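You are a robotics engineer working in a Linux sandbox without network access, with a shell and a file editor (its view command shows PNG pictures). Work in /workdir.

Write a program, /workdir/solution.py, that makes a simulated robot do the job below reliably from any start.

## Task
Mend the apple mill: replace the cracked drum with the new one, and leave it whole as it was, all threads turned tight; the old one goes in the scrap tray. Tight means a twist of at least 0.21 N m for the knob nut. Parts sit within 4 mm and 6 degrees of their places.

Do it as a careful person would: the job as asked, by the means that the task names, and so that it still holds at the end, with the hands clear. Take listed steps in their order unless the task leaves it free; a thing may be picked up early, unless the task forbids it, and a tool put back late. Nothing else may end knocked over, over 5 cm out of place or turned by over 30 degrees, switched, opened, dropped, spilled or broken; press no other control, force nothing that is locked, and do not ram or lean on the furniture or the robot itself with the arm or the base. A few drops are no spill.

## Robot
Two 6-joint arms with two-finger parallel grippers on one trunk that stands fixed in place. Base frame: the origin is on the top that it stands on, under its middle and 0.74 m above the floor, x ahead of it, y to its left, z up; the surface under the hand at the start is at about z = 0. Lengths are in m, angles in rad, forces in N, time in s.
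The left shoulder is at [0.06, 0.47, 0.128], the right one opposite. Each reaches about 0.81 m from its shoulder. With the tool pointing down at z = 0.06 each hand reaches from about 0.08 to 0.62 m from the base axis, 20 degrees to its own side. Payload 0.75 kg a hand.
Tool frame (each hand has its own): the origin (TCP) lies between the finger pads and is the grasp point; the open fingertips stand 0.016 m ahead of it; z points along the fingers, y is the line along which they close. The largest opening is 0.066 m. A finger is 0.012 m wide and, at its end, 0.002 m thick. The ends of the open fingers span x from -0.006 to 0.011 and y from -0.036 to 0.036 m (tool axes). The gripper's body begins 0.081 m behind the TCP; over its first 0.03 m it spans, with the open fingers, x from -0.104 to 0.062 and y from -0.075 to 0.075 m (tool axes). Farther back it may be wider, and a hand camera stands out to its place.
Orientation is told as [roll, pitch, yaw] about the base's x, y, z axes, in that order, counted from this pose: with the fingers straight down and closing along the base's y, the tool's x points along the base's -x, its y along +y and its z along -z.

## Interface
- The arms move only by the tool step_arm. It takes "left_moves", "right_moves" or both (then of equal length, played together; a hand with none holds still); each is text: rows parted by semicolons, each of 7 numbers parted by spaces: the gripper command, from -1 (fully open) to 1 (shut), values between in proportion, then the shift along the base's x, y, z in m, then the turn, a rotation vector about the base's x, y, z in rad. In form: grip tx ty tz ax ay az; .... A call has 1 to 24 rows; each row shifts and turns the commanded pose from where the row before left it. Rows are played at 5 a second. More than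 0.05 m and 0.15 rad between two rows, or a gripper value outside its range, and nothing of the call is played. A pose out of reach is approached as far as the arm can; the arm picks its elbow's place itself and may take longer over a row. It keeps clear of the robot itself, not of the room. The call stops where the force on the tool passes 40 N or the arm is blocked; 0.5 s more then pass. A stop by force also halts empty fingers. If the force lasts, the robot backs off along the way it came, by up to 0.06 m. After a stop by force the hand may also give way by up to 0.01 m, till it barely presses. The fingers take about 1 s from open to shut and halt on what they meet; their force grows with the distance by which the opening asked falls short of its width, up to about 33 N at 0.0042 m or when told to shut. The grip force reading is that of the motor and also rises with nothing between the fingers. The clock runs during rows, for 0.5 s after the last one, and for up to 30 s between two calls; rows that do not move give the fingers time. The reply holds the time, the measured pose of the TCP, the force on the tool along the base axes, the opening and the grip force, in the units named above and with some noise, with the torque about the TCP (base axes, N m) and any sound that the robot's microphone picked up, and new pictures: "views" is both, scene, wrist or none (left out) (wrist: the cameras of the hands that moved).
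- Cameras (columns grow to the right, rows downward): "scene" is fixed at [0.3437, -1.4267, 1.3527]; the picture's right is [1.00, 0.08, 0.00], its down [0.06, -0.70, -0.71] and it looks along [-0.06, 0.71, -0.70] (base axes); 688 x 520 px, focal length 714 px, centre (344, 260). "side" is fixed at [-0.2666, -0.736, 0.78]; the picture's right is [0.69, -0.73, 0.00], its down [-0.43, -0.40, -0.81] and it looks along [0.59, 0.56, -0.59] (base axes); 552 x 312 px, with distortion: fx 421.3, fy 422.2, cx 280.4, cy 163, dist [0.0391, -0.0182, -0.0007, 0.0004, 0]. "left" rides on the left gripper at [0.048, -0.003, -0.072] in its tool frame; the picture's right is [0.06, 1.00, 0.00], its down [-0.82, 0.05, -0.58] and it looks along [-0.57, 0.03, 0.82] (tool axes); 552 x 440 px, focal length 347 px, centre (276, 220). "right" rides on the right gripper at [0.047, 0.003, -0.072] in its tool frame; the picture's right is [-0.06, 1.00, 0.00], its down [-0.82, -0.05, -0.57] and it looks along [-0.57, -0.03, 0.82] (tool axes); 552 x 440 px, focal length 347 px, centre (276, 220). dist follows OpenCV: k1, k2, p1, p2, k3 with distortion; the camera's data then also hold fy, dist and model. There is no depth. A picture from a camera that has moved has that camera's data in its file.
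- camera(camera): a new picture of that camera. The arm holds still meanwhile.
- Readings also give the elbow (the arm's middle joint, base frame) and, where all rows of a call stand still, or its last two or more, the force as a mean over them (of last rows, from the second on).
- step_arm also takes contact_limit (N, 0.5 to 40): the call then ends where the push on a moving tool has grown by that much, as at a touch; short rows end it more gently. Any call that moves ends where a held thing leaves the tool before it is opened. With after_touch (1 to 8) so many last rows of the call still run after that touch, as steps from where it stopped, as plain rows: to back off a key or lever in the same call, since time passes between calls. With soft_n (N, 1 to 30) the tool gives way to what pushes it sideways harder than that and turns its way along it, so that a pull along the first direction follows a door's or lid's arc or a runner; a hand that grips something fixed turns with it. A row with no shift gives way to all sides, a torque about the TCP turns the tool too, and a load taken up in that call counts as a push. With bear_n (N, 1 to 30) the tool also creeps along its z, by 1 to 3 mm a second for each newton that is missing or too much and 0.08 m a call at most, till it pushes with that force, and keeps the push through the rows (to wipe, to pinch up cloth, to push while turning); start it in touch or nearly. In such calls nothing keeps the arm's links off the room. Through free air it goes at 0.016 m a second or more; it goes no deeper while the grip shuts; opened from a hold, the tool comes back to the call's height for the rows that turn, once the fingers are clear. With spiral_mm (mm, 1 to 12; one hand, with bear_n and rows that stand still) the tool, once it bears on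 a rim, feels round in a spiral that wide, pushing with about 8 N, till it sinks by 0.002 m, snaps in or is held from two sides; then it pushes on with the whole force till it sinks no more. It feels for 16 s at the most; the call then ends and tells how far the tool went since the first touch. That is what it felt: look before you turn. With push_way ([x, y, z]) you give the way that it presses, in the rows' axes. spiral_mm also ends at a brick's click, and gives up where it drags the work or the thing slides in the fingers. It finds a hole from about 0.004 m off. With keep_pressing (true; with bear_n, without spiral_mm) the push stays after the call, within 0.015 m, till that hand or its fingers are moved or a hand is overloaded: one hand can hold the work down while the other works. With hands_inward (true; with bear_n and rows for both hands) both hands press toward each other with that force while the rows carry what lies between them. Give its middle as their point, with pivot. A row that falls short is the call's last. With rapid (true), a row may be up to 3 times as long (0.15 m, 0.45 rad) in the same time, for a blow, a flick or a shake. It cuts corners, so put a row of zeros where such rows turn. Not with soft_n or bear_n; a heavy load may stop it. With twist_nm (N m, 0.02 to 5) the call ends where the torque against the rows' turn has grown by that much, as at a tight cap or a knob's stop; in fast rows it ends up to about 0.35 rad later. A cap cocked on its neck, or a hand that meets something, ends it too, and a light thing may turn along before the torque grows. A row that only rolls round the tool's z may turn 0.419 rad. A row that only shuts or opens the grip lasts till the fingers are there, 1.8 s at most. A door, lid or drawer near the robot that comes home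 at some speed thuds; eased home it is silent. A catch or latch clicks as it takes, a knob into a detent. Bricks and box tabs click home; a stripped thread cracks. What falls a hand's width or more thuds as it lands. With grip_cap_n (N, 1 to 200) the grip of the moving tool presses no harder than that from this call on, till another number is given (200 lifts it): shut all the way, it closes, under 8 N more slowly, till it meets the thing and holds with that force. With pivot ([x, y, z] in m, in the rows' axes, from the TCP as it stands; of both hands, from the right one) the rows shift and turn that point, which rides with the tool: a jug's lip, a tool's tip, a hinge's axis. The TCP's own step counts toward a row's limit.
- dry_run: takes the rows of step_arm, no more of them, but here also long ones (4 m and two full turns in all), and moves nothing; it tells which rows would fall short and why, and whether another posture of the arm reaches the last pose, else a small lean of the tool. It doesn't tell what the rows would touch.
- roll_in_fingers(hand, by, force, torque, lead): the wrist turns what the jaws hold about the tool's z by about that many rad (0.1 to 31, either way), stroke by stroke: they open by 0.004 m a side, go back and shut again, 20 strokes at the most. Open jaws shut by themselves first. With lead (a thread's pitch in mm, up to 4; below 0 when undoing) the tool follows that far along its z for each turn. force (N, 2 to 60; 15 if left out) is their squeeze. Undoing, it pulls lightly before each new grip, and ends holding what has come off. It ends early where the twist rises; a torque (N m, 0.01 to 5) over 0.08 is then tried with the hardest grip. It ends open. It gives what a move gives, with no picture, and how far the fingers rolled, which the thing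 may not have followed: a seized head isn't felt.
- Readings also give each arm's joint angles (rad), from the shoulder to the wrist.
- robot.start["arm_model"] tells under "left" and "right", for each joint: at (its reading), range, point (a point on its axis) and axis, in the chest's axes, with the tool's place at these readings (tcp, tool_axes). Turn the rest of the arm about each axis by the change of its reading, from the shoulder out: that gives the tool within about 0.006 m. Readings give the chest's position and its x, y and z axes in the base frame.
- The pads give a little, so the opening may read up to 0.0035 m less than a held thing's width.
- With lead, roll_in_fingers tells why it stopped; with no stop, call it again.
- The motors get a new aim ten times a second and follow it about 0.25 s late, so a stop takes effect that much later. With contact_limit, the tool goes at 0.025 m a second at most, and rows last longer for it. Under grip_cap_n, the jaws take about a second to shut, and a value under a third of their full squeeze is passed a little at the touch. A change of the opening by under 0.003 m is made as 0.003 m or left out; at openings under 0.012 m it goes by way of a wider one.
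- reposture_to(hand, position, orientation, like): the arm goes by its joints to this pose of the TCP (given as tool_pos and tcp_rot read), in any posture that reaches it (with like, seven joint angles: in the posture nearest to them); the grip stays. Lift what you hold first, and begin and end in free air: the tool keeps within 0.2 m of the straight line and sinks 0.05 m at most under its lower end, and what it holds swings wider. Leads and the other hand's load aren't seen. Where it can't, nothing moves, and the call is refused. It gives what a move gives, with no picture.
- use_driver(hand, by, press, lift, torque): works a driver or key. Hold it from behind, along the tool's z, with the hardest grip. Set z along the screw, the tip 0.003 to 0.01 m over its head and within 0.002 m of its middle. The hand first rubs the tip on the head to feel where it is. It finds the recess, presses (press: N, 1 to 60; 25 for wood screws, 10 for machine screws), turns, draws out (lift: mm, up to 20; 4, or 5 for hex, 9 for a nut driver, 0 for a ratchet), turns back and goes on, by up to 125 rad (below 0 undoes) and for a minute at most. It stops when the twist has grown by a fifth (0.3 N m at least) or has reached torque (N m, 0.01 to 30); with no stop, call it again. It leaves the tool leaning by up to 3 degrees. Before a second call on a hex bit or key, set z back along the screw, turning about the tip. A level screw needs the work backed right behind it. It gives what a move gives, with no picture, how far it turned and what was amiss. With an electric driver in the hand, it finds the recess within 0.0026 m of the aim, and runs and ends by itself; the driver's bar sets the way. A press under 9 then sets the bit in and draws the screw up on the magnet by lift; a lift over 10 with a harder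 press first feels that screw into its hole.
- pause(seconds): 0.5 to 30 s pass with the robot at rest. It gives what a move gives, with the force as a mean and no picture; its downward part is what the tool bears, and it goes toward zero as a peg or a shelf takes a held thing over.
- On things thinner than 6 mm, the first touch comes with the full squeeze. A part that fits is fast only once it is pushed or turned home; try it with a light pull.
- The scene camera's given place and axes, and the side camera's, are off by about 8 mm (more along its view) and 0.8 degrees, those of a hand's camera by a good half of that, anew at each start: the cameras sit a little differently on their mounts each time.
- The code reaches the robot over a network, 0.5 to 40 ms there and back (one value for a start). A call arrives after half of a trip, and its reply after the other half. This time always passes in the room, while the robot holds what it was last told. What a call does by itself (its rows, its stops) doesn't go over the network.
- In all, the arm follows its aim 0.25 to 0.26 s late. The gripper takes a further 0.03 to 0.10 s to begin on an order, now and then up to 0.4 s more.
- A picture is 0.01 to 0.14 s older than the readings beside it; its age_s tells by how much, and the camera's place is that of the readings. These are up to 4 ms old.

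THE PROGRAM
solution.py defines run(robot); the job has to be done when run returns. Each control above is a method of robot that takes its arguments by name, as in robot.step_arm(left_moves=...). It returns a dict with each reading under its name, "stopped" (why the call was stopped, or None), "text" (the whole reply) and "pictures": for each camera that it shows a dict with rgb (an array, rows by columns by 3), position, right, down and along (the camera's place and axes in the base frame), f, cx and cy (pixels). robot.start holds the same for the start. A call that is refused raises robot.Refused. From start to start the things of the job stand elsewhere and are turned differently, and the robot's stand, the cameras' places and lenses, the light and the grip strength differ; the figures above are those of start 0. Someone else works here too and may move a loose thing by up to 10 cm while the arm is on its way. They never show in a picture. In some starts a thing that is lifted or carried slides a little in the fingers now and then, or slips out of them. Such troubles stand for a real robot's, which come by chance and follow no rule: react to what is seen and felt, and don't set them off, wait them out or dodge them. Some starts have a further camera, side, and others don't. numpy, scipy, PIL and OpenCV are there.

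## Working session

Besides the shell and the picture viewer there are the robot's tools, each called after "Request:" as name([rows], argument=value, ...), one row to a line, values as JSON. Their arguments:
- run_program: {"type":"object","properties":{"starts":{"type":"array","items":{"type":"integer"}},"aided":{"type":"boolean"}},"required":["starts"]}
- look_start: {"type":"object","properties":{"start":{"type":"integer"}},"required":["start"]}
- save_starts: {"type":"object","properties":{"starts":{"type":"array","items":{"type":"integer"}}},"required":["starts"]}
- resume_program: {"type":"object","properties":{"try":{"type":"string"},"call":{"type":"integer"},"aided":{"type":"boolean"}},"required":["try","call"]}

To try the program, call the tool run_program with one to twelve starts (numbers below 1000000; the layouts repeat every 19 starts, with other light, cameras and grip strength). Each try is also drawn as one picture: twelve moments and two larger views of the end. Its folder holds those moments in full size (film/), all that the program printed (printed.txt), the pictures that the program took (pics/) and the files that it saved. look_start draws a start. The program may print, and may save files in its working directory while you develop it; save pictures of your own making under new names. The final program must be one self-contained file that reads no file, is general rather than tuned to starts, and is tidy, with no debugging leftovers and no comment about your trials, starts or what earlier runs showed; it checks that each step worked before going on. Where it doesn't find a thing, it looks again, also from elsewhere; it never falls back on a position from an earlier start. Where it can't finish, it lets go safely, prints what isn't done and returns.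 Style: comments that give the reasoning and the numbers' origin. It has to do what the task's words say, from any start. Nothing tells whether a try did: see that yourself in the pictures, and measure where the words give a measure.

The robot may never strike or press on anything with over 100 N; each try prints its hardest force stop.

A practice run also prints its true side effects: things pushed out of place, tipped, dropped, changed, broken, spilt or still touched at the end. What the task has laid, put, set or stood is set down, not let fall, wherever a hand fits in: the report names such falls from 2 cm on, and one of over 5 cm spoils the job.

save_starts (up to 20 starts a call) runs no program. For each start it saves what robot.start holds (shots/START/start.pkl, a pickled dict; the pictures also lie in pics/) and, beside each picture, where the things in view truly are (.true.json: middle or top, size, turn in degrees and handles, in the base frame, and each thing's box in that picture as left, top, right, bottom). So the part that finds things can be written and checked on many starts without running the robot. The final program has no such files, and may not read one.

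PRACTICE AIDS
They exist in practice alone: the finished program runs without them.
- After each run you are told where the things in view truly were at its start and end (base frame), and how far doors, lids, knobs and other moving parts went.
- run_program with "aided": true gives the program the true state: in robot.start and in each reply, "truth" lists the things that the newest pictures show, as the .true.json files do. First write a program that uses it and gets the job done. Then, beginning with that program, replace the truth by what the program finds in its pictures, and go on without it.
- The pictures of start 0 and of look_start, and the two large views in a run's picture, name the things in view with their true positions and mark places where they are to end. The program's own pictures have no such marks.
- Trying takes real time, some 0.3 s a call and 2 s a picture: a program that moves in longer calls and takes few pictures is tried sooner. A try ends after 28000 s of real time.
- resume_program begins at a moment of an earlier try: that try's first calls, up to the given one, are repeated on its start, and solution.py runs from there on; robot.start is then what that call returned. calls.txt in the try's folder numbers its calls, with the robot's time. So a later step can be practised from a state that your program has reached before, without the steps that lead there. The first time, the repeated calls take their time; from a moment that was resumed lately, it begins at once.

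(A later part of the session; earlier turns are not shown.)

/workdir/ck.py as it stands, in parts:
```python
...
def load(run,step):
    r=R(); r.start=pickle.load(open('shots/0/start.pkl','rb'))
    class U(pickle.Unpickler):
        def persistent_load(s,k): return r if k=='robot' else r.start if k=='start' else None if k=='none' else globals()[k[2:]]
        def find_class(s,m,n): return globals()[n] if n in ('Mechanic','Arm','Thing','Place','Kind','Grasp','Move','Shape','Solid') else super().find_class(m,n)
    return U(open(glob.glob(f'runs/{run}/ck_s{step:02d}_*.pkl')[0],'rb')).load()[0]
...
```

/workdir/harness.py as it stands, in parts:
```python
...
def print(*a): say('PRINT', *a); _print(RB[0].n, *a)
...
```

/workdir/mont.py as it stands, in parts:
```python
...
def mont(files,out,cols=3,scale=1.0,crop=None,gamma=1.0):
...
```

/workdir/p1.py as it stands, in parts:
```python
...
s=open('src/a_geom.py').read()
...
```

Request:
run_program(starts=[40,41,42,43,44,45,46,47,48,49], aided=false)

```text
start 40: the program ran to its end; ended at 1545 s after 866 calls; force stops 0; side effects: none; picture: runs/042_start40/film.png
truly, at the start (base frame, m): new drum middle [0.068, 0.224, 0.024], turned 24.0 degrees; spacer ring middle [0.255, -0.133, 0.089], turned 90.0 degrees; handwheel middle [0.255, -0.164, 0.09], turned 90.0 degrees; bearing cap middle [0.255, -0.002, 0.104], turned -90.0 degrees; bearing cap middle [0.255, -0.118, 0.104], turned -90.0 degrees; wooden hopper middle [0.255, -0.06, 0.146], turned -90.0 degrees; knob nut middle [0.291, -0.002, 0.166], turned -90.0 degrees; knob nut middle [0.219, -0.118, 0.166], turned -90.0 degrees; cracked drum middle [0.255, -0.077, 0.09], turned -90.0 degrees; scrap tray inside top [0.43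, 0.2, 0.004], turned -90.0 degrees; drum stand middle [0.229, 0.178, 0.018], turned -115.0 degrees; scrap tray middle [0.43, 0.2, 0.013], turned -90.0 degrees; slotted block middle [0.23, -0.322, 0.009], turned -90.0 degrees
truly, at the end (base frame, m): new drum middle [0.255, -0.076, 0.09], turned -90.0 degrees; handwheel middle [0.256, -0.162, 0.089], turned 0.0 degrees; bearing cap middle [0.255, -0.002, 0.104], turned -90.0 degrees; bearing cap middle [0.255, -0.118, 0.104], turned -90.0 degrees; wooden hopper middle [0.254, -0.06, 0.146], turned -90.0 degrees; knob nut middle [0.291, -0.002, 0.166], turned -36.0 degrees; knob nut middle [0.219, -0.118, 0.166], turned 44.0 degrees; cracked drum middle [0.431, 0.2, 0.027], turned -90.0 degrees; scrap tray inside top [0.43, 0.2, 0.004], turned -90.0 degrees; slotted block middle [0.23, -0.322, 0.009], turned -90.0 degrees; leaflet middle [0.589, -0.407, 0.133], turned -90.0 degrees
The mill is mended, and the cracked drum lies in the scrap tray.

start 41: the program ran to its end; ended at 1653 s after 918 calls; force stops 0; side effects: none; picture: runs/042_start41/film.png
truly, at the start (base frame, m): new drum middle [0.093, 0.165, 0.024], turned 67.0 degrees; handwheel middle [0.255, -0.064, 0.09], turned 90.0 degrees; bearing cap middle [0.255, 0.098, 0.104], turned -90.0 degrees; bearing cap middle [0.255, -0.018, 0.104], turned -90.0 degrees; wooden hopper middle [0.255, 0.04, 0.146], turned -90.0 degrees; knob nut middle [0.291, 0.098, 0.166], turned -90.0 degrees; knob nut middle [0.219, -0.018, 0.166], turned -90.0 degrees; cracked drum middle [0.255, 0.023, 0.09], turned -90.0 degrees; scrap tray inside top [0.43, 0.3, 0.004], turned -90.0 degrees; drum stand middle [0.27, 0.29, 0.018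], turned -90.0 degrees; scrap tray middle [0.43, 0.3, 0.013], turned -90.0 degrees; leaflet middle [0.507, -0.256, 0.133], turned -106.0 degrees; slotted block middle [0.23, -0.222, 0.009], turned -90.0 degrees
truly, at the end (base frame, m): new drum middle [0.254, 0.024, 0.09], turned -90.0 degrees; handwheel middle [0.254, -0.065, 0.089], turned 0.0 degrees; bearing cap middle [0.255, 0.098, 0.104], turned -90.0 degrees; bearing cap middle [0.255, -0.017, 0.104], turned -90.0 degrees; wooden hopper middle [0.254, 0.04, 0.146], turned -90.0 degrees; knob nut middle [0.291, 0.098, 0.166], turned -66.0 degrees; knob nut middle [0.219, -0.018, 0.166], turned -24.0 degrees; cracked drum middle [0.431, 0.301, 0.027], turned -90.0 degrees; scrap tray inside top [0.43, 0.3, 0.004], turned -90.0 degrees; drum stand middle [0.27, 0.29, 0.018], turned -90.0 degrees; scrap tray middle [0.43, 0.3, 0.013], turned -90.0 degrees; leaflet middle [0.507, -0.256, 0.133], turned -106.0 degrees; slotted block middle [0.23, -0.222, 0.009], turned -90.0 degrees
The mill is mended, and the cracked drum lies in the scrap tray.

start 42: the program ran to its end; ended at 1570 s after 853 calls; force stops 0; side effects: none; picture: runs/042_start42/film.png
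truly, at the start (base frame, m): new drum middle [0.104, -0.141, 0.024], turned -105.0 degrees; spacer ring middle [0.255, -0.133, 0.089], turned 90.0 degrees; handwheel middle [0.255, -0.164, 0.09], turned 90.0 degrees; bearing cap middle [0.255, -0.002, 0.104], turned -90.0 degrees; bearing cap middle [0.255, -0.118, 0.104], turned -90.0 degrees; wooden hopper middle [0.255, -0.06, 0.146], turned -90.0 degrees; knob nut middle [0.291, -0.002, 0.166], turned -90.0 degrees; knob nut middle [0.219, -0.118, 0.166], turned -90.0 degrees; cracked drum middle [0.255, -0.077, 0.09], turned -90.0 degrees; scrap tray inside top [0.43, 0.2, 0.004], turned -90.0 degrees; drum stand middle [0.27, 0.19, 0.018], turned -90.0 degrees; slotted block middle [0.23, -0.322, 0.009], turned -90.0 degrees; scrap tray middle [0.43, 0.2, 0.013], turned -90.0 degrees; leaflet middle [0.553, -0.437, 0.133], turned -93.0 degrees
truly, at the end (base frame, m): new drum middle [0.255, -0.075, 0.09], turned -90.0 degrees; spacer ring middle [0.255, -0.131, 0.089], turned -180.0 degrees; handwheel middle [0.256, -0.164, 0.089], turned -180.0 degrees; bearing cap middle [0.255, -0.002, 0.104], turned -90.0 degrees; bearing cap middle [0.255, -0.118, 0.104], turned -90.0 degrees; wooden hopper middle [0.255, -0.06, 0.146], turned -90.0 degrees; knob nut middle [0.291, -0.002, 0.166], turned -73.0 degrees; knob nut middle [0.219, -0.118, 0.166], turned 16.0 degrees; cracked drum middle [0.431, 0.201, 0.027], turned -90.0 degrees; scrap tray inside top [0.43, 0.2, 0.004], turned -90.0 degrees; leaflet middle [0.553, -0.437, 0.133], turned -93.0 degrees; slotted block middle [0.23, -0.322, 0.009], turned -90.0 degrees; drum stand middle [0.27, 0.19, 0.018], turned -90.0 degrees
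The mill is mended, and the cracked drum lies in the scrap tray.

start 43: the program ran to its end; ended at 1508 s after 837 calls; force stops 0; side effects: none; picture: runs/042_start43/film.png
truly, at the start (base frame, m): new drum middle [0.039, 0.2, 0.024], turned -125.0 degrees; handwheel middle [0.255, 0.036, 0.09], turned 90.0 degrees; bearing cap middle [0.255, 0.198, 0.104], turned -90.0 degrees; bearing cap middle [0.255, 0.082, 0.104], turned -90.0 degrees; wooden hopper middle [0.255, 0.14, 0.146], turned -90.0 degrees; knob nut middle [0.291, 0.198, 0.166], turned -90.0 degrees; knob nut middle [0.219, 0.082, 0.166], turned -90.0 degrees; cracked drum middle [0.255, 0.123, 0.09], turned -90.0 degrees; scrap tray inside top [0.43, 0.4, 0.004], turned -90.0 degrees; drum stand middle [0.27, 0.39, 0.018], turned -90.0 degrees; scrap tray middle [0.43, 0.4, 0.013], turned -90.0 degrees; leaflet middle [0.519, -0.225, 0.133], turned -90.0 degrees
truly, at the end (base frame, m): new drum middle [0.255, 0.123, 0.09], turned -90.0 degrees; handwheel middle [0.254, 0.037, 0.089], turned 0.0 degrees; bearing cap middle [0.255, 0.198, 0.104], turned -90.0 degrees; bearing cap middle [0.254, 0.083, 0.104], turned -90.0 degrees; wooden hopper middle [0.255, 0.139, 0.146], turned -90.0 degrees; knob nut middle [0.291, 0.198, 0.166], turned -58.0 degrees; knob nut middle [0.219, 0.082, 0.166], turned -75.0 degrees; cracked drum middle [0.43, 0.401, 0.027], turned -90.0 degrees; scrap tray inside top [0.43, 0.4, 0.004], turned -90.0 degrees; drum stand middle [0.27, 0.39, 0.018], turned -90.0 degrees; scrap tray middle [0.43, 0.4, 0.013], turned -90.0 degrees; leaflet middle [0.519, -0.225, 0.133], turned -90.0 degrees
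The mill is mended, and the cracked drum lies in the scrap tray.

start 44: the program ran to its end; ended at 1535 s after 831 calls; force stops 0; side effects: none; picture: runs/042_start44/film.png
truly, at the start (base frame, m): new drum middle [0.139, 0.218, 0.028], turned 33.0 degrees; spacer ring middle [0.255, -0.032, 0.089], turned 90.0 degrees; handwheel middle [0.255, -0.064, 0.09], turned 90.0 degrees; bearing cap middle [0.255, 0.098, 0.104], turned -90.0 degrees; bearing cap middle [0.255, -0.018, 0.104], turned -90.0 degrees; wooden hopper middle [0.255, 0.04, 0.146], turned -90.0 degrees; knob nut middle [0.291, 0.098, 0.166], turned -90.0 degrees; knob nut middle [0.219, -0.018, 0.166], turned -90.0 degrees; cracked drum middle [0.255, 0.023, 0.09], turned -90.0 degrees; scrap tray inside top [0.43, 0.3, 0.004], turned -90.0 degrees; drum stand middle [0.231, 0.216, 0.018], turned -81.0 degrees; leaflet middle [0.5, -0.366, 0.133], turned -96.0 degrees; scrap tray middle [0.43, 0.3, 0.013], turned -90.0 degrees; slotted block middle [0.23, -0.222, 0.009], turned -90.0 degrees
truly, at the end (base frame, m): new drum middle [0.255, 0.024, 0.09], turned -90.0 degrees; spacer ring middle [0.254, -0.031, 0.089], turned 0.0 degrees; handwheel middle [0.254, -0.065, 0.089], turned 0.0 degrees; bearing cap middle [0.255, 0.098, 0.104], turned -90.0 degrees; bearing cap middle [0.255, -0.018, 0.104], turned -90.0 degrees; wooden hopper middle [0.256, 0.04, 0.146], turned -90.0 degrees; knob nut middle [0.291, 0.098, 0.166], turned 10.0 degrees; knob nut middle [0.219, -0.018, 0.166], turned -67.0 degrees; cracked drum middle [0.432, 0.3, 0.027], turned -91.0 degrees; scrap tray inside top [0.43, 0.3, 0.004], turned -90.0 degrees; leaflet middle [0.5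, -0.366, 0.133], turned -96.0 degrees; scrap tray middle [0.43, 0.3, 0.013], turned -90.0 degrees; slotted block middle [0.23, -0.222, 0.009], turned -90.0 degrees; drum stand middle [0.231, 0.216, 0.018], turned -81.0 degrees
The mill is mended, and the cracked drum lies in the scrap tray.

start 45: the program ran to its end; ended at 3740 s after 1726 calls; force stops 0; side effects: none; picture: runs/042_start45/film.png
truly, at the start (base frame, m): new drum middle [0.02, 0.255, 0.026], turned 146.0 degrees; spacer ring middle [0.155, -0.082, 0.089], turned 90.0 degrees; handwheel middle [0.155, -0.114, 0.09], turned 90.0 degrees; bearing cap middle [0.155, 0.048, 0.104], turned -90.0 degrees; bearing cap middle [0.155, -0.068, 0.104], turned -90.0 degrees; wooden hopper middle [0.155, -0.01, 0.146], turned -90.0 degrees; knob nut middle [0.191, 0.048, 0.166], turned -90.0 degrees; knob nut middle [0.119, -0.068, 0.166], turned -90.0 degrees; cracked drum middle [0.155, -0.027, 0.09], turned -90.0 degrees; scrap tray inside top [0.33, 0.25, 0.004], turned -90.0 degrees; scrap tray middle [0.33, 0.25, 0.013], turned -90.0 degrees; drum stand middle [0.137, 0.259, 0.018], turned -88.0 degrees; leaflet middle [0.464, -0.21, 0.133], turned -104.0 degrees; slotted block middle [0.13, -0.272, 0.009], turned -90.0 degrees
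truly, at the end (base frame, m): new drum middle [0.02, 0.255, 0.026], turned 146.0 degrees; spacer ring middle [0.155, -0.082, 0.089], turned 90.0 degrees; handwheel middle [0.155, -0.114, 0.09], turned 90.0 degrees; bearing cap middle [0.154, 0.048, 0.104], turned -90.0 degrees; bearing cap middle [0.155, -0.068, 0.104], turned -90.0 degrees; wooden hopper middle [0.257, 0.017, 0.059], turned -90.0 degrees; knob nut middle [0.339, 0.071, 0.012], turned -39.0 degrees; knob nut middle [0.283, -0.177, 0.04], turned 135.0 degrees; cracked drum middle [0.155, -0.027, 0.09], turned -90.0 degrees; scrap tray inside top [0.33, 0.25, 0.004], turned -90.0 degrees; scrap tray middle [0.33, 0.25, 0.013], turned -90.0 degrees; leaflet middle [0.464, -0.21, 0.133], turned -104.0 degrees; slotted block middle [0.13, -0.272, 0.009], turned -90.0 degrees; drum stand middle [0.137, 0.259, 0.018], turned -88.0 degrees
Trying again: the hopper has slipped out of the fingers.
Trying again: the hopper is nowhere to be seen.
Trying again: the hopper is nowhere to be seen.
Trying again: the hopper is nowhere to be seen.
Trying again: the hopper is nowhere to be seen.
Trying again: the hopper is nowhere to be seen.
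Trying again: the hopper is nowhere to be seen.
Trying again: the hopper is nowhere to be seen.
Trying again: the hopper is nowhere to be seen.
Trying again: the hopper is nowhere to be seen.
Trying again: the hopper is nowhere to be seen.
Trying again: the hopper is nowhere to be seen.
Trying again: the hopper is nowhere to be seen.
Trying again: the hopper is nowhere to be seen.
Trying again: the hopper is nowhere to be seen.
Trying again: the hopper is nowhere to be seen.
Trying again: the hopper is nowhere to be seen.
Trying again: the hopper is nowhere to be seen.
Trying again: the hopper is nowhere to be seen.
Trying again: the hopper is nowhere to be seen.
Giving up: the hopper could not be put in its place.  Not done:
  the hopper to the table
  the handwheel to the table
  the spacer ring to the table
  the bearing cap to the table
  the bearing cap to the table
  the cracked drum to the scrap tray
  the new drum to the mill
  the bearing cap to the mill
  the bearing cap to the mill
  the spacer ring to the new drum
  the handwheel to the new drum
  the hopper to the mill
  the knob nut to the mill
  the knob nut to the mill

start 46: the program ran to its end; ended at 1702 s after 935 calls; force stops 0; side effects: none; picture: runs/042_start46/film.png
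truly, at the start (base frame, m): new drum middle [0.064, 0.144, 0.024], turned -124.0 degrees; spacer ring middle [0.255, -0.133, 0.089], turned 90.0 degrees; handwheel middle [0.255, -0.164, 0.09], turned 90.0 degrees; bearing cap middle [0.255, -0.002, 0.104], turned -90.0 degrees; bearing cap middle [0.255, -0.118, 0.104], turned -90.0 degrees; wooden hopper middle [0.255, -0.06, 0.146], turned -90.0 degrees; knob nut middle [0.291, -0.002, 0.166], turned -90.0 degrees; knob nut middle [0.219, -0.118, 0.166], turned -90.0 degrees; cracked drum middle [0.255, -0.077, 0.09], turned -90.0 degrees; scrap tray inside top [0.43, 0.2, 0.004], turned -90.0 degrees; drum stand middle [0.27, 0.19, 0.018], turned -90.0 degrees; leaflet middle [0.495, -0.257, 0.133], turned -95.0 degrees; scrap tray middle [0.43, 0.2, 0.013], turned -90.0 degrees; slotted block middle [0.23, -0.322, 0.009], turned -90.0 degrees
truly, at the end (base frame, m): new drum middle [0.255, -0.075, 0.09], turned -90.0 degrees; handwheel middle [0.254, -0.164, 0.089], turned 0.0 degrees; bearing cap middle [0.254, -0.002, 0.104], turned -90.0 degrees; bearing cap middle [0.255, -0.118, 0.104], turned -90.0 degrees; wooden hopper middle [0.255, -0.059, 0.146], turned -90.0 degrees; knob nut middle [0.291, -0.002, 0.166], turned -74.0 degrees; knob nut middle [0.219, -0.118, 0.166], turned 16.0 degrees; cracked drum middle [0.431, 0.198, 0.027], turned -90.0 degrees; scrap tray inside top [0.43, 0.2, 0.004], turned -90.0 degrees; slotted block middle [0.23, -0.322, 0.009], turned -90.0 degrees; leaflet middle [0.495, -0.257, 0.133], turned -95.0 degrees; drum stand middle [0.27, 0.19, 0.018], turned -90.0 degrees
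Trying again: the bearing cap does not go in.
The mill is mended, and the cracked drum lies in the scrap tray.

start 47: the program ran to its end; ended at 1672 s after 924 calls; force stops 0; side effects: none; picture: runs/042_start47/film.png
truly, at the start (base frame, m): new drum middle [0.25, 0.073, 0.024], turned 146.0 degrees; handwheel middle [0.255, -0.164, 0.09], turned 90.0 degrees; bearing cap middle [0.255, -0.002, 0.104], turned -90.0 degrees; bearing cap middle [0.255, -0.118, 0.104], turned -90.0 degrees; wooden hopper middle [0.255, -0.06, 0.146], turned -90.0 degrees; knob nut middle [0.291, -0.002, 0.166], turned -90.0 degrees; knob nut middle [0.219, -0.118, 0.166], turned -90.0 degrees; cracked drum middle [0.255, -0.077, 0.09], turned -90.0 degrees; scrap tray inside top [0.43, 0.2, 0.004], turned -90.0 degrees; drum stand middle [0.27, 0.19, 0.018], turned -90.0 degrees; slotted block middle [0.23, -0.322, 0.009], turned -90.0 degrees; leaflet middle [0.547, -0.348, 0.133], turned -97.0 degrees; scrap tray middle [0.43, 0.2, 0.013], turned -90.0 degrees
truly, at the end (base frame, m): new drum middle [0.255, -0.077, 0.09], turned -90.0 degrees; handwheel middle [0.255, -0.163, 0.089], turned 0.0 degrees; bearing cap middle [0.254, -0.002, 0.104], turned -90.0 degrees; bearing cap middle [0.256, -0.117, 0.104], turned -90.0 degrees; wooden hopper middle [0.254, -0.061, 0.146], turned 90.0 degrees; knob nut middle [0.291, -0.002, 0.166], turned -73.0 degrees; knob nut middle [0.219, -0.118, 0.166], turned 10.0 degrees; cracked drum middle [0.431, 0.201, 0.027], turned -90.0 degrees; scrap tray inside top [0.43, 0.2, 0.004], turned -90.0 degrees; slotted block middle [0.23, -0.322, 0.009], turned -90.0 degrees; leaflet middle [0.547,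 -0.348, 0.133], turned -97.0 degrees
Trying again: the hopper is not where it was.
The mill is mended, and the cracked drum lies in the scrap tray.

start 48: the program ran to its end; ended at 1501 s after 837 calls; force stops 0; side effects: none; picture: runs/042_start48/film.png
truly, at the start (base frame, m): new drum middle [0.064, 0.208, 0.024], turned 98.0 degrees; handwheel middle [0.255, 0.036, 0.09], turned 90.0 degrees; bearing cap middle [0.255, 0.198, 0.104], turned -90.0 degrees; bearing cap middle [0.255, 0.082, 0.104], turned -90.0 degrees; wooden hopper middle [0.255, 0.14, 0.146], turned -90.0 degrees; knob nut middle [0.291, 0.198, 0.166], turned -90.0 degrees; knob nut middle [0.219, 0.082, 0.166], turned -90.0 degrees; cracked drum middle [0.255, 0.123, 0.09], turned -90.0 degrees; scrap tray inside top [0.43, 0.4, 0.004], turned -90.0 degrees; drum stand middle [0.27, 0.39, 0.018], turned -90.0 degrees; scrap tray middle [0.43, 0.4, 0.013], turned -90.0 degrees
truly, at the end (base frame, m): new drum middle [0.255, 0.124, 0.09], turned -90.0 degrees; handwheel middle [0.256, 0.037, 0.089], turned -180.0 degrees; bearing cap middle [0.256, 0.197, 0.104], turned -90.0 degrees; bearing cap middle [0.255, 0.082, 0.104], turned -90.0 degrees; wooden hopper middle [0.256, 0.139, 0.146], turned -90.0 degrees; knob nut middle [0.291, 0.198, 0.166], turned 27.0 degrees; knob nut middle [0.219, 0.082, 0.166], turned -88.0 degrees; cracked drum middle [0.432, 0.401, 0.027], turned -90.0 degrees; scrap tray inside top [0.43, 0.4, 0.004], turned -90.0 degrees; drum stand middle [0.27, 0.39, 0.018], turned -90.0 degrees; scrap tray middle [0.43, 0.4, 0.013], turned -90.0 degrees
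The mill is mended, and the cracked drum lies in the scrap tray.

start 49: the program ran to its end; ended at 1649 s after 889 calls; force stops 1, the hardest at 40 N; side effects: none; picture: runs/042_start49/film.png
truly, at the start (base frame, m): new drum middle [0.172, 0.119, 0.024], turned 7.0 degrees; spacer ring middle [0.255, -0.082, 0.089], turned 90.0 degrees; handwheel middle [0.255, -0.114, 0.09], turned 90.0 degrees; bearing cap middle [0.255, 0.048, 0.104], turned -90.0 degrees; bearing cap middle [0.255, -0.068, 0.104], turned -90.0 degrees; wooden hopper middle [0.255, -0.01, 0.146], turned -90.0 degrees; knob nut middle [0.291, 0.048, 0.166], turned -90.0 degrees; knob nut middle [0.219, -0.068, 0.166], turned -90.0 degrees; cracked drum middle [0.255, -0.027, 0.09], turned -90.0 degrees; scrap tray inside top [0.43, 0.25, 0.004], turned -90.0 degrees; drum stand middle [0.27, 0.24, 0.018], turned -90.0 degrees; scrap tray middle [0.43, 0.25, 0.013], turned -90.0 degrees; slotted block middle [0.23, -0.272, 0.009], turned -90.0 degrees; leaflet middle [0.536, -0.262, 0.133], turned -92.0 degrees
truly, at the end (base frame, m): new drum middle [0.255, -0.027, 0.09], turned -90.0 degrees; spacer ring middle [0.256, -0.083, 0.089], turned 0.0 degrees; handwheel middle [0.256, -0.113, 0.089], turned 0.0 degrees; bearing cap middle [0.255, 0.048, 0.104], turned -90.0 degrees; bearing cap middle [0.255, -0.068, 0.104], turned -89.0 degrees; wooden hopper middle [0.255, -0.01, 0.146], turned -90.0 degrees; knob nut middle [0.291, 0.048, 0.166], turned 65.0 degrees; knob nut middle [0.219, -0.068, 0.166], turned -83.0 degrees; cracked drum middle [0.431, 0.251, 0.027], turned -90.0 degrees; scrap tray inside top [0.43, 0.25, 0.004], turned -90.0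 degrees; slotted block middle [0.23, -0.272, 0.009], turned -90.0 degrees; leaflet middle [0.536, -0.262, 0.133], turned -92.0 degrees; drum stand middle [0.27, 0.24, 0.018], turned -90.0 degrees; scrap tray middle [0.43, 0.25, 0.013], turned -90.0 degrees
Trying again: the right arm stopped: stopped in row 6 (right hand): the force on the tool passed its limit at 40 N (the readings are from after the stop); the commanded pose is now the measured one.
The mill is mended, and the cracked drum lies in the scrap tray.
```

```bash
cd /workdir && cp solution.py solution_042.py && cp -r src src_042
ls runs/042_start45 | head; ls runs/042_start45/film runs/042_start45/pics | head -24; ls runs/042_start45/pics | wc -l
```

```text
calls.txt
film
film.png
pics
printed.txt
solution.py
runs/042_start45/film:
00_0s.png
01_90s.png
02_169s.png
03_334s.png
04_647s.png
05_906s.png
06_1250s.png
07_1549s.png
08_2143s.png
09_2940s.png
10_3265s.png
11_3740s.png

runs/042_start45/pics:
000_left.json
000_left.png
000_right.json
000_right.png
000_scene.json
000_scene.png
000_side.json
000_side.png
008_left.json
664
```

View /workdir/runs/042_start45/film.png

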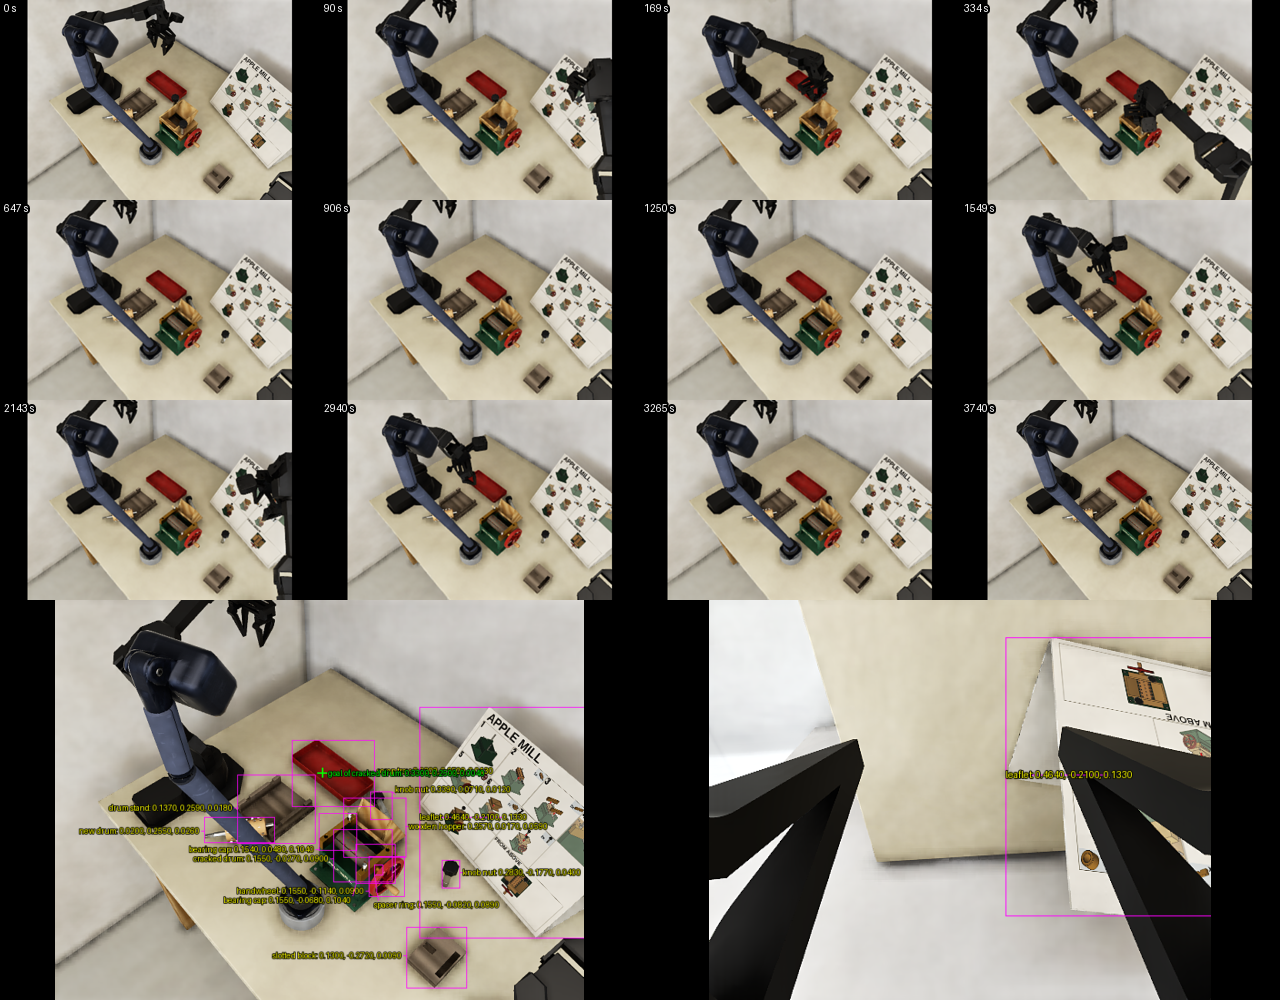

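```bash
cd /workdir && ls runs/042_start45/pics/*.png | sed 's/.*\///; s/.png//' | awk -F_ '$1>165 && $1<290' | tr '\n' ' '; cat mont.py | head -20; grep -n "" runs/042_start45/calls.txt | sed -n 205,232p | cut -d: -f2 | tr '\n' ';'
```

```text
166_right 169_right 232_right 236_right 246_right 256_left 259_left 274_left 280_right 286_left import sys,glob
from PIL import Image, ImageDraw
def mont(files,out,cols=3,scale=1.0,crop=None,gamma=1.0):
    ims=[]
    for f in files:
        im=Image.open(f).convert('RGB') if isinstance(f,str) else Image.fromarray(f)
        if crop: im=im.crop(crop)
        if gamma!=1: im=im.point(lambda v:int(255*(v/255)**gamma))
        im=im.resize((int(im.width*scale),int(im.height*scale)),Image.LANCZOS)
        if isinstance(f,str): ImageDraw.Draw(im).text((3,3),f.split('/')[-1],fill=(0,255,255))
        ims.append(im)
    w=max(i.width for i in ims);h=max(i.height for i in ims)
    cols=min(cols,len(ims))
    W=Image.new('RGB',(cols*w,((len(ims)+cols-1)//cols)*h))
    for k,i in enumerate(ims): W.paste(i,((k%cols)*w,(k//cols)*h))
    W.save(out)
if __name__=='__main__':
    # mont.py run out cols scale n1 n2 ...
    run=glob.glob(f'runs/{sys.argv[1]}*')[0]
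    fs=[]
205 386.3 s step_arm;206 387.5 s step_arm;207 388.2 s step_arm;208 389.3 s step_arm;209 391.4 s step_arm;210 392.4 s step_arm;211 393.1 s step_arm;212 398.0 s step_arm;213 401.7 s step_arm;214 403.1 s step_arm;215 403.8 s reposture_to;216 409.3 s step_arm;217 411.1 s step_arm;218 413.8 s step_arm;219 414.6 s reposture_to;220 415.3 s step_arm;221 416.9 s step_arm;222 418.6 s step_arm;223 419.3 s step_arm;224 421.4 s step_arm;225 422.5 s step_arm;226 424.7 s step_arm;227 426.8 s step_arm;228 429.4 s step_arm;229 430.1 s reposture_to;230 430.8 s step_arm;231 431.9 s step_arm;232 434.1 s step_arm;
```

```bash
cd /workdir && python3 -c "
from mont import *
mont(['runs/042_start45/pics/%s.png'%n for n in ('236_right','246_right','256_left','259_left','274_left','280_right')],'v/a.png',3,0.85)"
```

```text
(no output)
```

View /workdir/v/a.png

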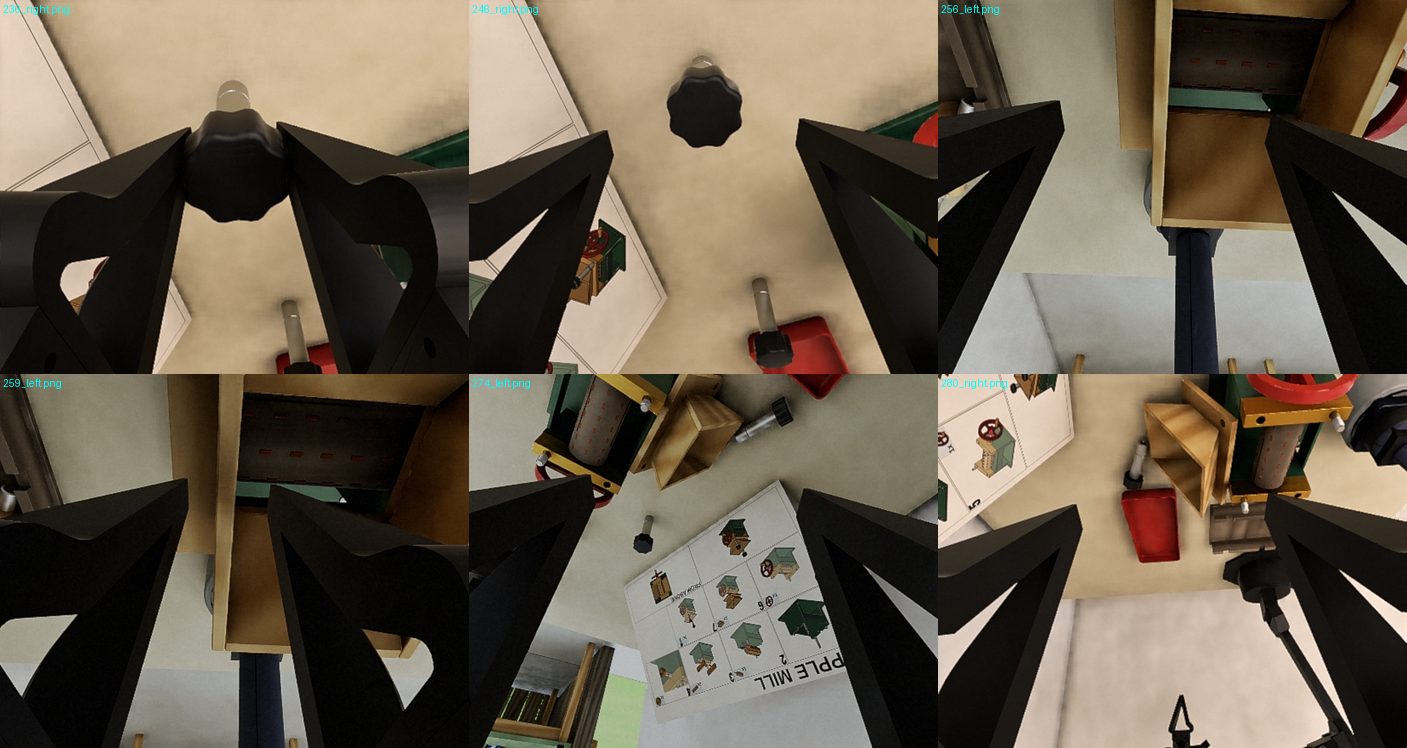

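```bash
cd /workdir && sed -n '/^def likely_poses/,$p' src/b_see.py; sed -n '/^def locate/,/^def /p' src/b_see.py | head -70; grep -n "^class \|^def " src/b_see.py
```

```text
def likely_poses(views, shape, rests, middle, radius, bodies, number):
    """Where on the table, within `radius` of `middle`, a part may lie in one of its `rests`:
    there its surface has its colours in all views, and the table just round it has not."""
    cell = float(np.clip(shape.radius / 20, 3, 10))
    size, border = int(2 * radius / cell), int((2 * shape.radius + 20) / cell)
    steps = (np.arange(size + 2 * border) - border) * cell - radius
    grid = np.dstack(np.meshgrid(middle[0] + steps, middle[1] + steps, indexing="ij"))
    masks = [unexplained(view, bodies) for view in views]

    @cache
    def layer(stuff, height):
        total, weight = 0, 0.1
        for view, mask in zip(views, masks):
            pixels, depth = view.project(np.dstack([grid, np.full(grid.shape[:2], height)]))
            # A near view tells more than a far one.
            share = sample(mask, pixels) * view.shows(pixels) * (depth > 60) * view.f / np.maximum(depth, 60)
            total, weight = total + share * (sample(view.looks[stuff], pixels) / np.float32(127.5) - 1), weight + share
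        return np.float32(total / weight)

    points, stuff = shape.skin
    rng, found = np.random.default_rng(0), []
    on_it = rng.choice(len(points), 160)
    weights = np.float32([1 / 160] * 160 + [-0.6 / 80] * 80)
    for rest in rests:
        body = apply(rest, points)
        footprint = cv2.convexHull(np.float32(body[:, :2]))
        beside = rng.choice(body, 3000) + unit(rng.normal(size=(3000, 3)) * (1, 1, 0)) * 5 * cell
        beside = [p for p in beside if cv2.pointPolygonTest(footprint, p[:2], True) < -2 * cell]
        spots = np.vstack([body[on_it], rng.choice(beside, 80)])
        levels = np.round(spots[:, 2] / (3 * cell)) * 3 * cell
        layers = list(map(layer, np.r_[stuff[on_it], [np.bincount(stuff).argmax()] * 80], levels))
        for yaw in range(0, 360, 10):
            shifts = np.round(apply(turned(Z, yaw), spots)[:, :2] / cell).astype(int) + border
            score = sum(w * plane[i:i + size, j:j + size] for w, plane, (i, j) in zip(weights, layers, shifts))
            for i, j in np.argwhere((score == cv2.dilate(score, np.ones((9, 9), np.uint8))) & (score > max(score.max() - 0.3, 0.1))):
                found.append((score[i, j], pose((*grid[i + border, j + border], 0)) @ turned(Z, yaw) @ rest))
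    best = []
    for score, where in sorted(found, key=lambda item: -item[0]):
        if len(best) < number and all(np.greater(apart(where, other), (6 * cell, 35)).any() for other in best):
            best.append(where)
    return best
def locate(view, shape, where, cov, others=(), tries=3):
    """Finds a part in a view, given about where it is and how sure that is."""
    cov = cov + spread(0.02, 0.01)
    trust = np.linalg.inv(cov)

    def merit(seen):
        off = change_to(seen.pose, where)
        return seen.merit - 0.004 * off @ trust @ off

    return max((refine(view, shape, start, where, cov, others)
                for start in rough_poses(view, shape, where, cov, others, tries)), key=merit)


def unexplained(view, bodies):
28:def likenesses(colour):
46:class View:
122:class Outline:
161:def sample(image, pixels):
166:def edges_across(view, outline, reach):
183:class Sighting:
203:def rough_poses(view, shape, where, cov, others, number):
245:def refine(view, shape, where, prior, cov, others):
270:def locate(view, shape, where, cov, others=(), tries=3):
283:def unexplained(view, bodies):
295:def likely_poses(views, shape, rests, middle, radius, bodies, number):
```

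```bash
cd /workdir && awk '{d=$2-p; p=$2; print $1,$2,$4,$5,$6,$7,$8}' runs/042_start49/calls.txt | grep -v "step_arm *$\|reposture_to *$" | head; tail -3 runs/042_start49/calls.txt; cat runs/042_start49/printed.txt | cut -c1-80; ls runs/042_start49/film; ls runs/042_start49/pics/*.png | sed 's/.*\///; s/.png//; s/_left/l/; s/_right/r/' | tr '\n' ' '; echo; cat runs/042_start49/pics/$(ls runs/042_start49/pics | grep json | sed -n 50p) | head -c 600
```

```text
887 1645.3 s step_arm
888 1648.4 s step_arm
889 1649.1 s reposture_to
Trying again: the right arm stopped: stopped in row 6 (right hand): the force on
The mill is mended, and the cracked drum lies in the scrap tray.
00_0s.png
01_61s.png
02_108s.png
03_194s.png
04_270s.png
05_418s.png
06_576s.png
07_831s.png
08_973s.png
09_1197s.png
10_1399s.png
11_1649s.png
000l 000r 000_scene 000_side 013l 018l 023l 028l 033l 039l 050r 055r 060r 065r 070r 076r 086l 089l 150l 154l 164l 173r 177r 237r 241r 251r 257r 260r 272r 277r 286r 292r 295r 303r 308r 310r 318r 323r 326r 336r 340r 349r 358l 361l 370l 375l 384l 392r 395r 406r 409r 419r 427l 431l 435l 444l 453l 458l 462l 465l 476l 486l 490l 495l 498l 509l 516l 521l 523l 530l 532l 534l 536l 538l 540l 542l 547l 557r 560r 567r 571r 573r 575r 577r 580r 583r 586r 589r 591r 593r 598r 602r 605r 613r 621r 627r 633r 635r 637r 639r 641r 643r 648r 652r 656r 664r 667r 669r 671r 673r 678r 683r 686r 700r 704r 706r 708r 721l 728r 736l 747r 750r 752r 754r 756r 761r 768l 771l 782l 788l 793l 847l 856r 859r 867r 875r 881r 887r 939r 948l 
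{"position": [0.3796, -0.1195, 0.2185], "right": [-0.9968, 0.0801, -0.0076], "down": [0.0596, 0.7991, 0.5982], "along": [0.054, 0.5957, -0.8013], "f": 346.8, "cx": 276.0, "cy": 220.0, "age_s": 0.05}
```

```bash
cd /workdir && python3 -c "
from mont import *
mont(['runs/042_start49/pics/%s.png'%n for n in ('686_right','700_right','704_right','706_right','708_right','747_right','752_right','756_right')],'v/a.png',4,0.66)"; python3 - <<'EOF'
import json
for n in ('686_right','700_right','704_right','706_right','708_right','747_right','750_right','752_right','754_right','756_right'):
    j=json.load(open(f'/workdir/runs/042_start49/pics/{n}.json')); print(n,j['position'],j['along'])
EOF
```

```text
686_right [0.0966, -0.1978, 0.1384] [-0.5824, 0.0652, -0.8103]
700_right [0.207, -0.0475, 0.2867] [0.5801, -0.0248, -0.8141]
704_right [0.207, -0.0471, 0.2638] [0.5803, -0.0297, -0.8138]
706_right [0.2068, -0.0477, 0.2543] [0.5829, -0.0276, -0.8121]
708_right [0.2058, -0.0483, 0.2461] [0.5828, -0.0208, -0.8123]
747_right [0.2064, -0.0492, 0.2868] [0.5863, -0.0145, -0.81]
750_right [0.2074, -0.0485, 0.2634] [0.5772, -0.0174, -0.8164]
752_right [0.2072, -0.0474, 0.2532] [0.5781, -0.0231, -0.8156]
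754_right [0.2069, -0.0464, 0.2414] [0.5798, -0.0309, -0.8142]
756_right [0.2064, -0.0471, 0.2367] [0.5831, -0.0252, -0.812]
```

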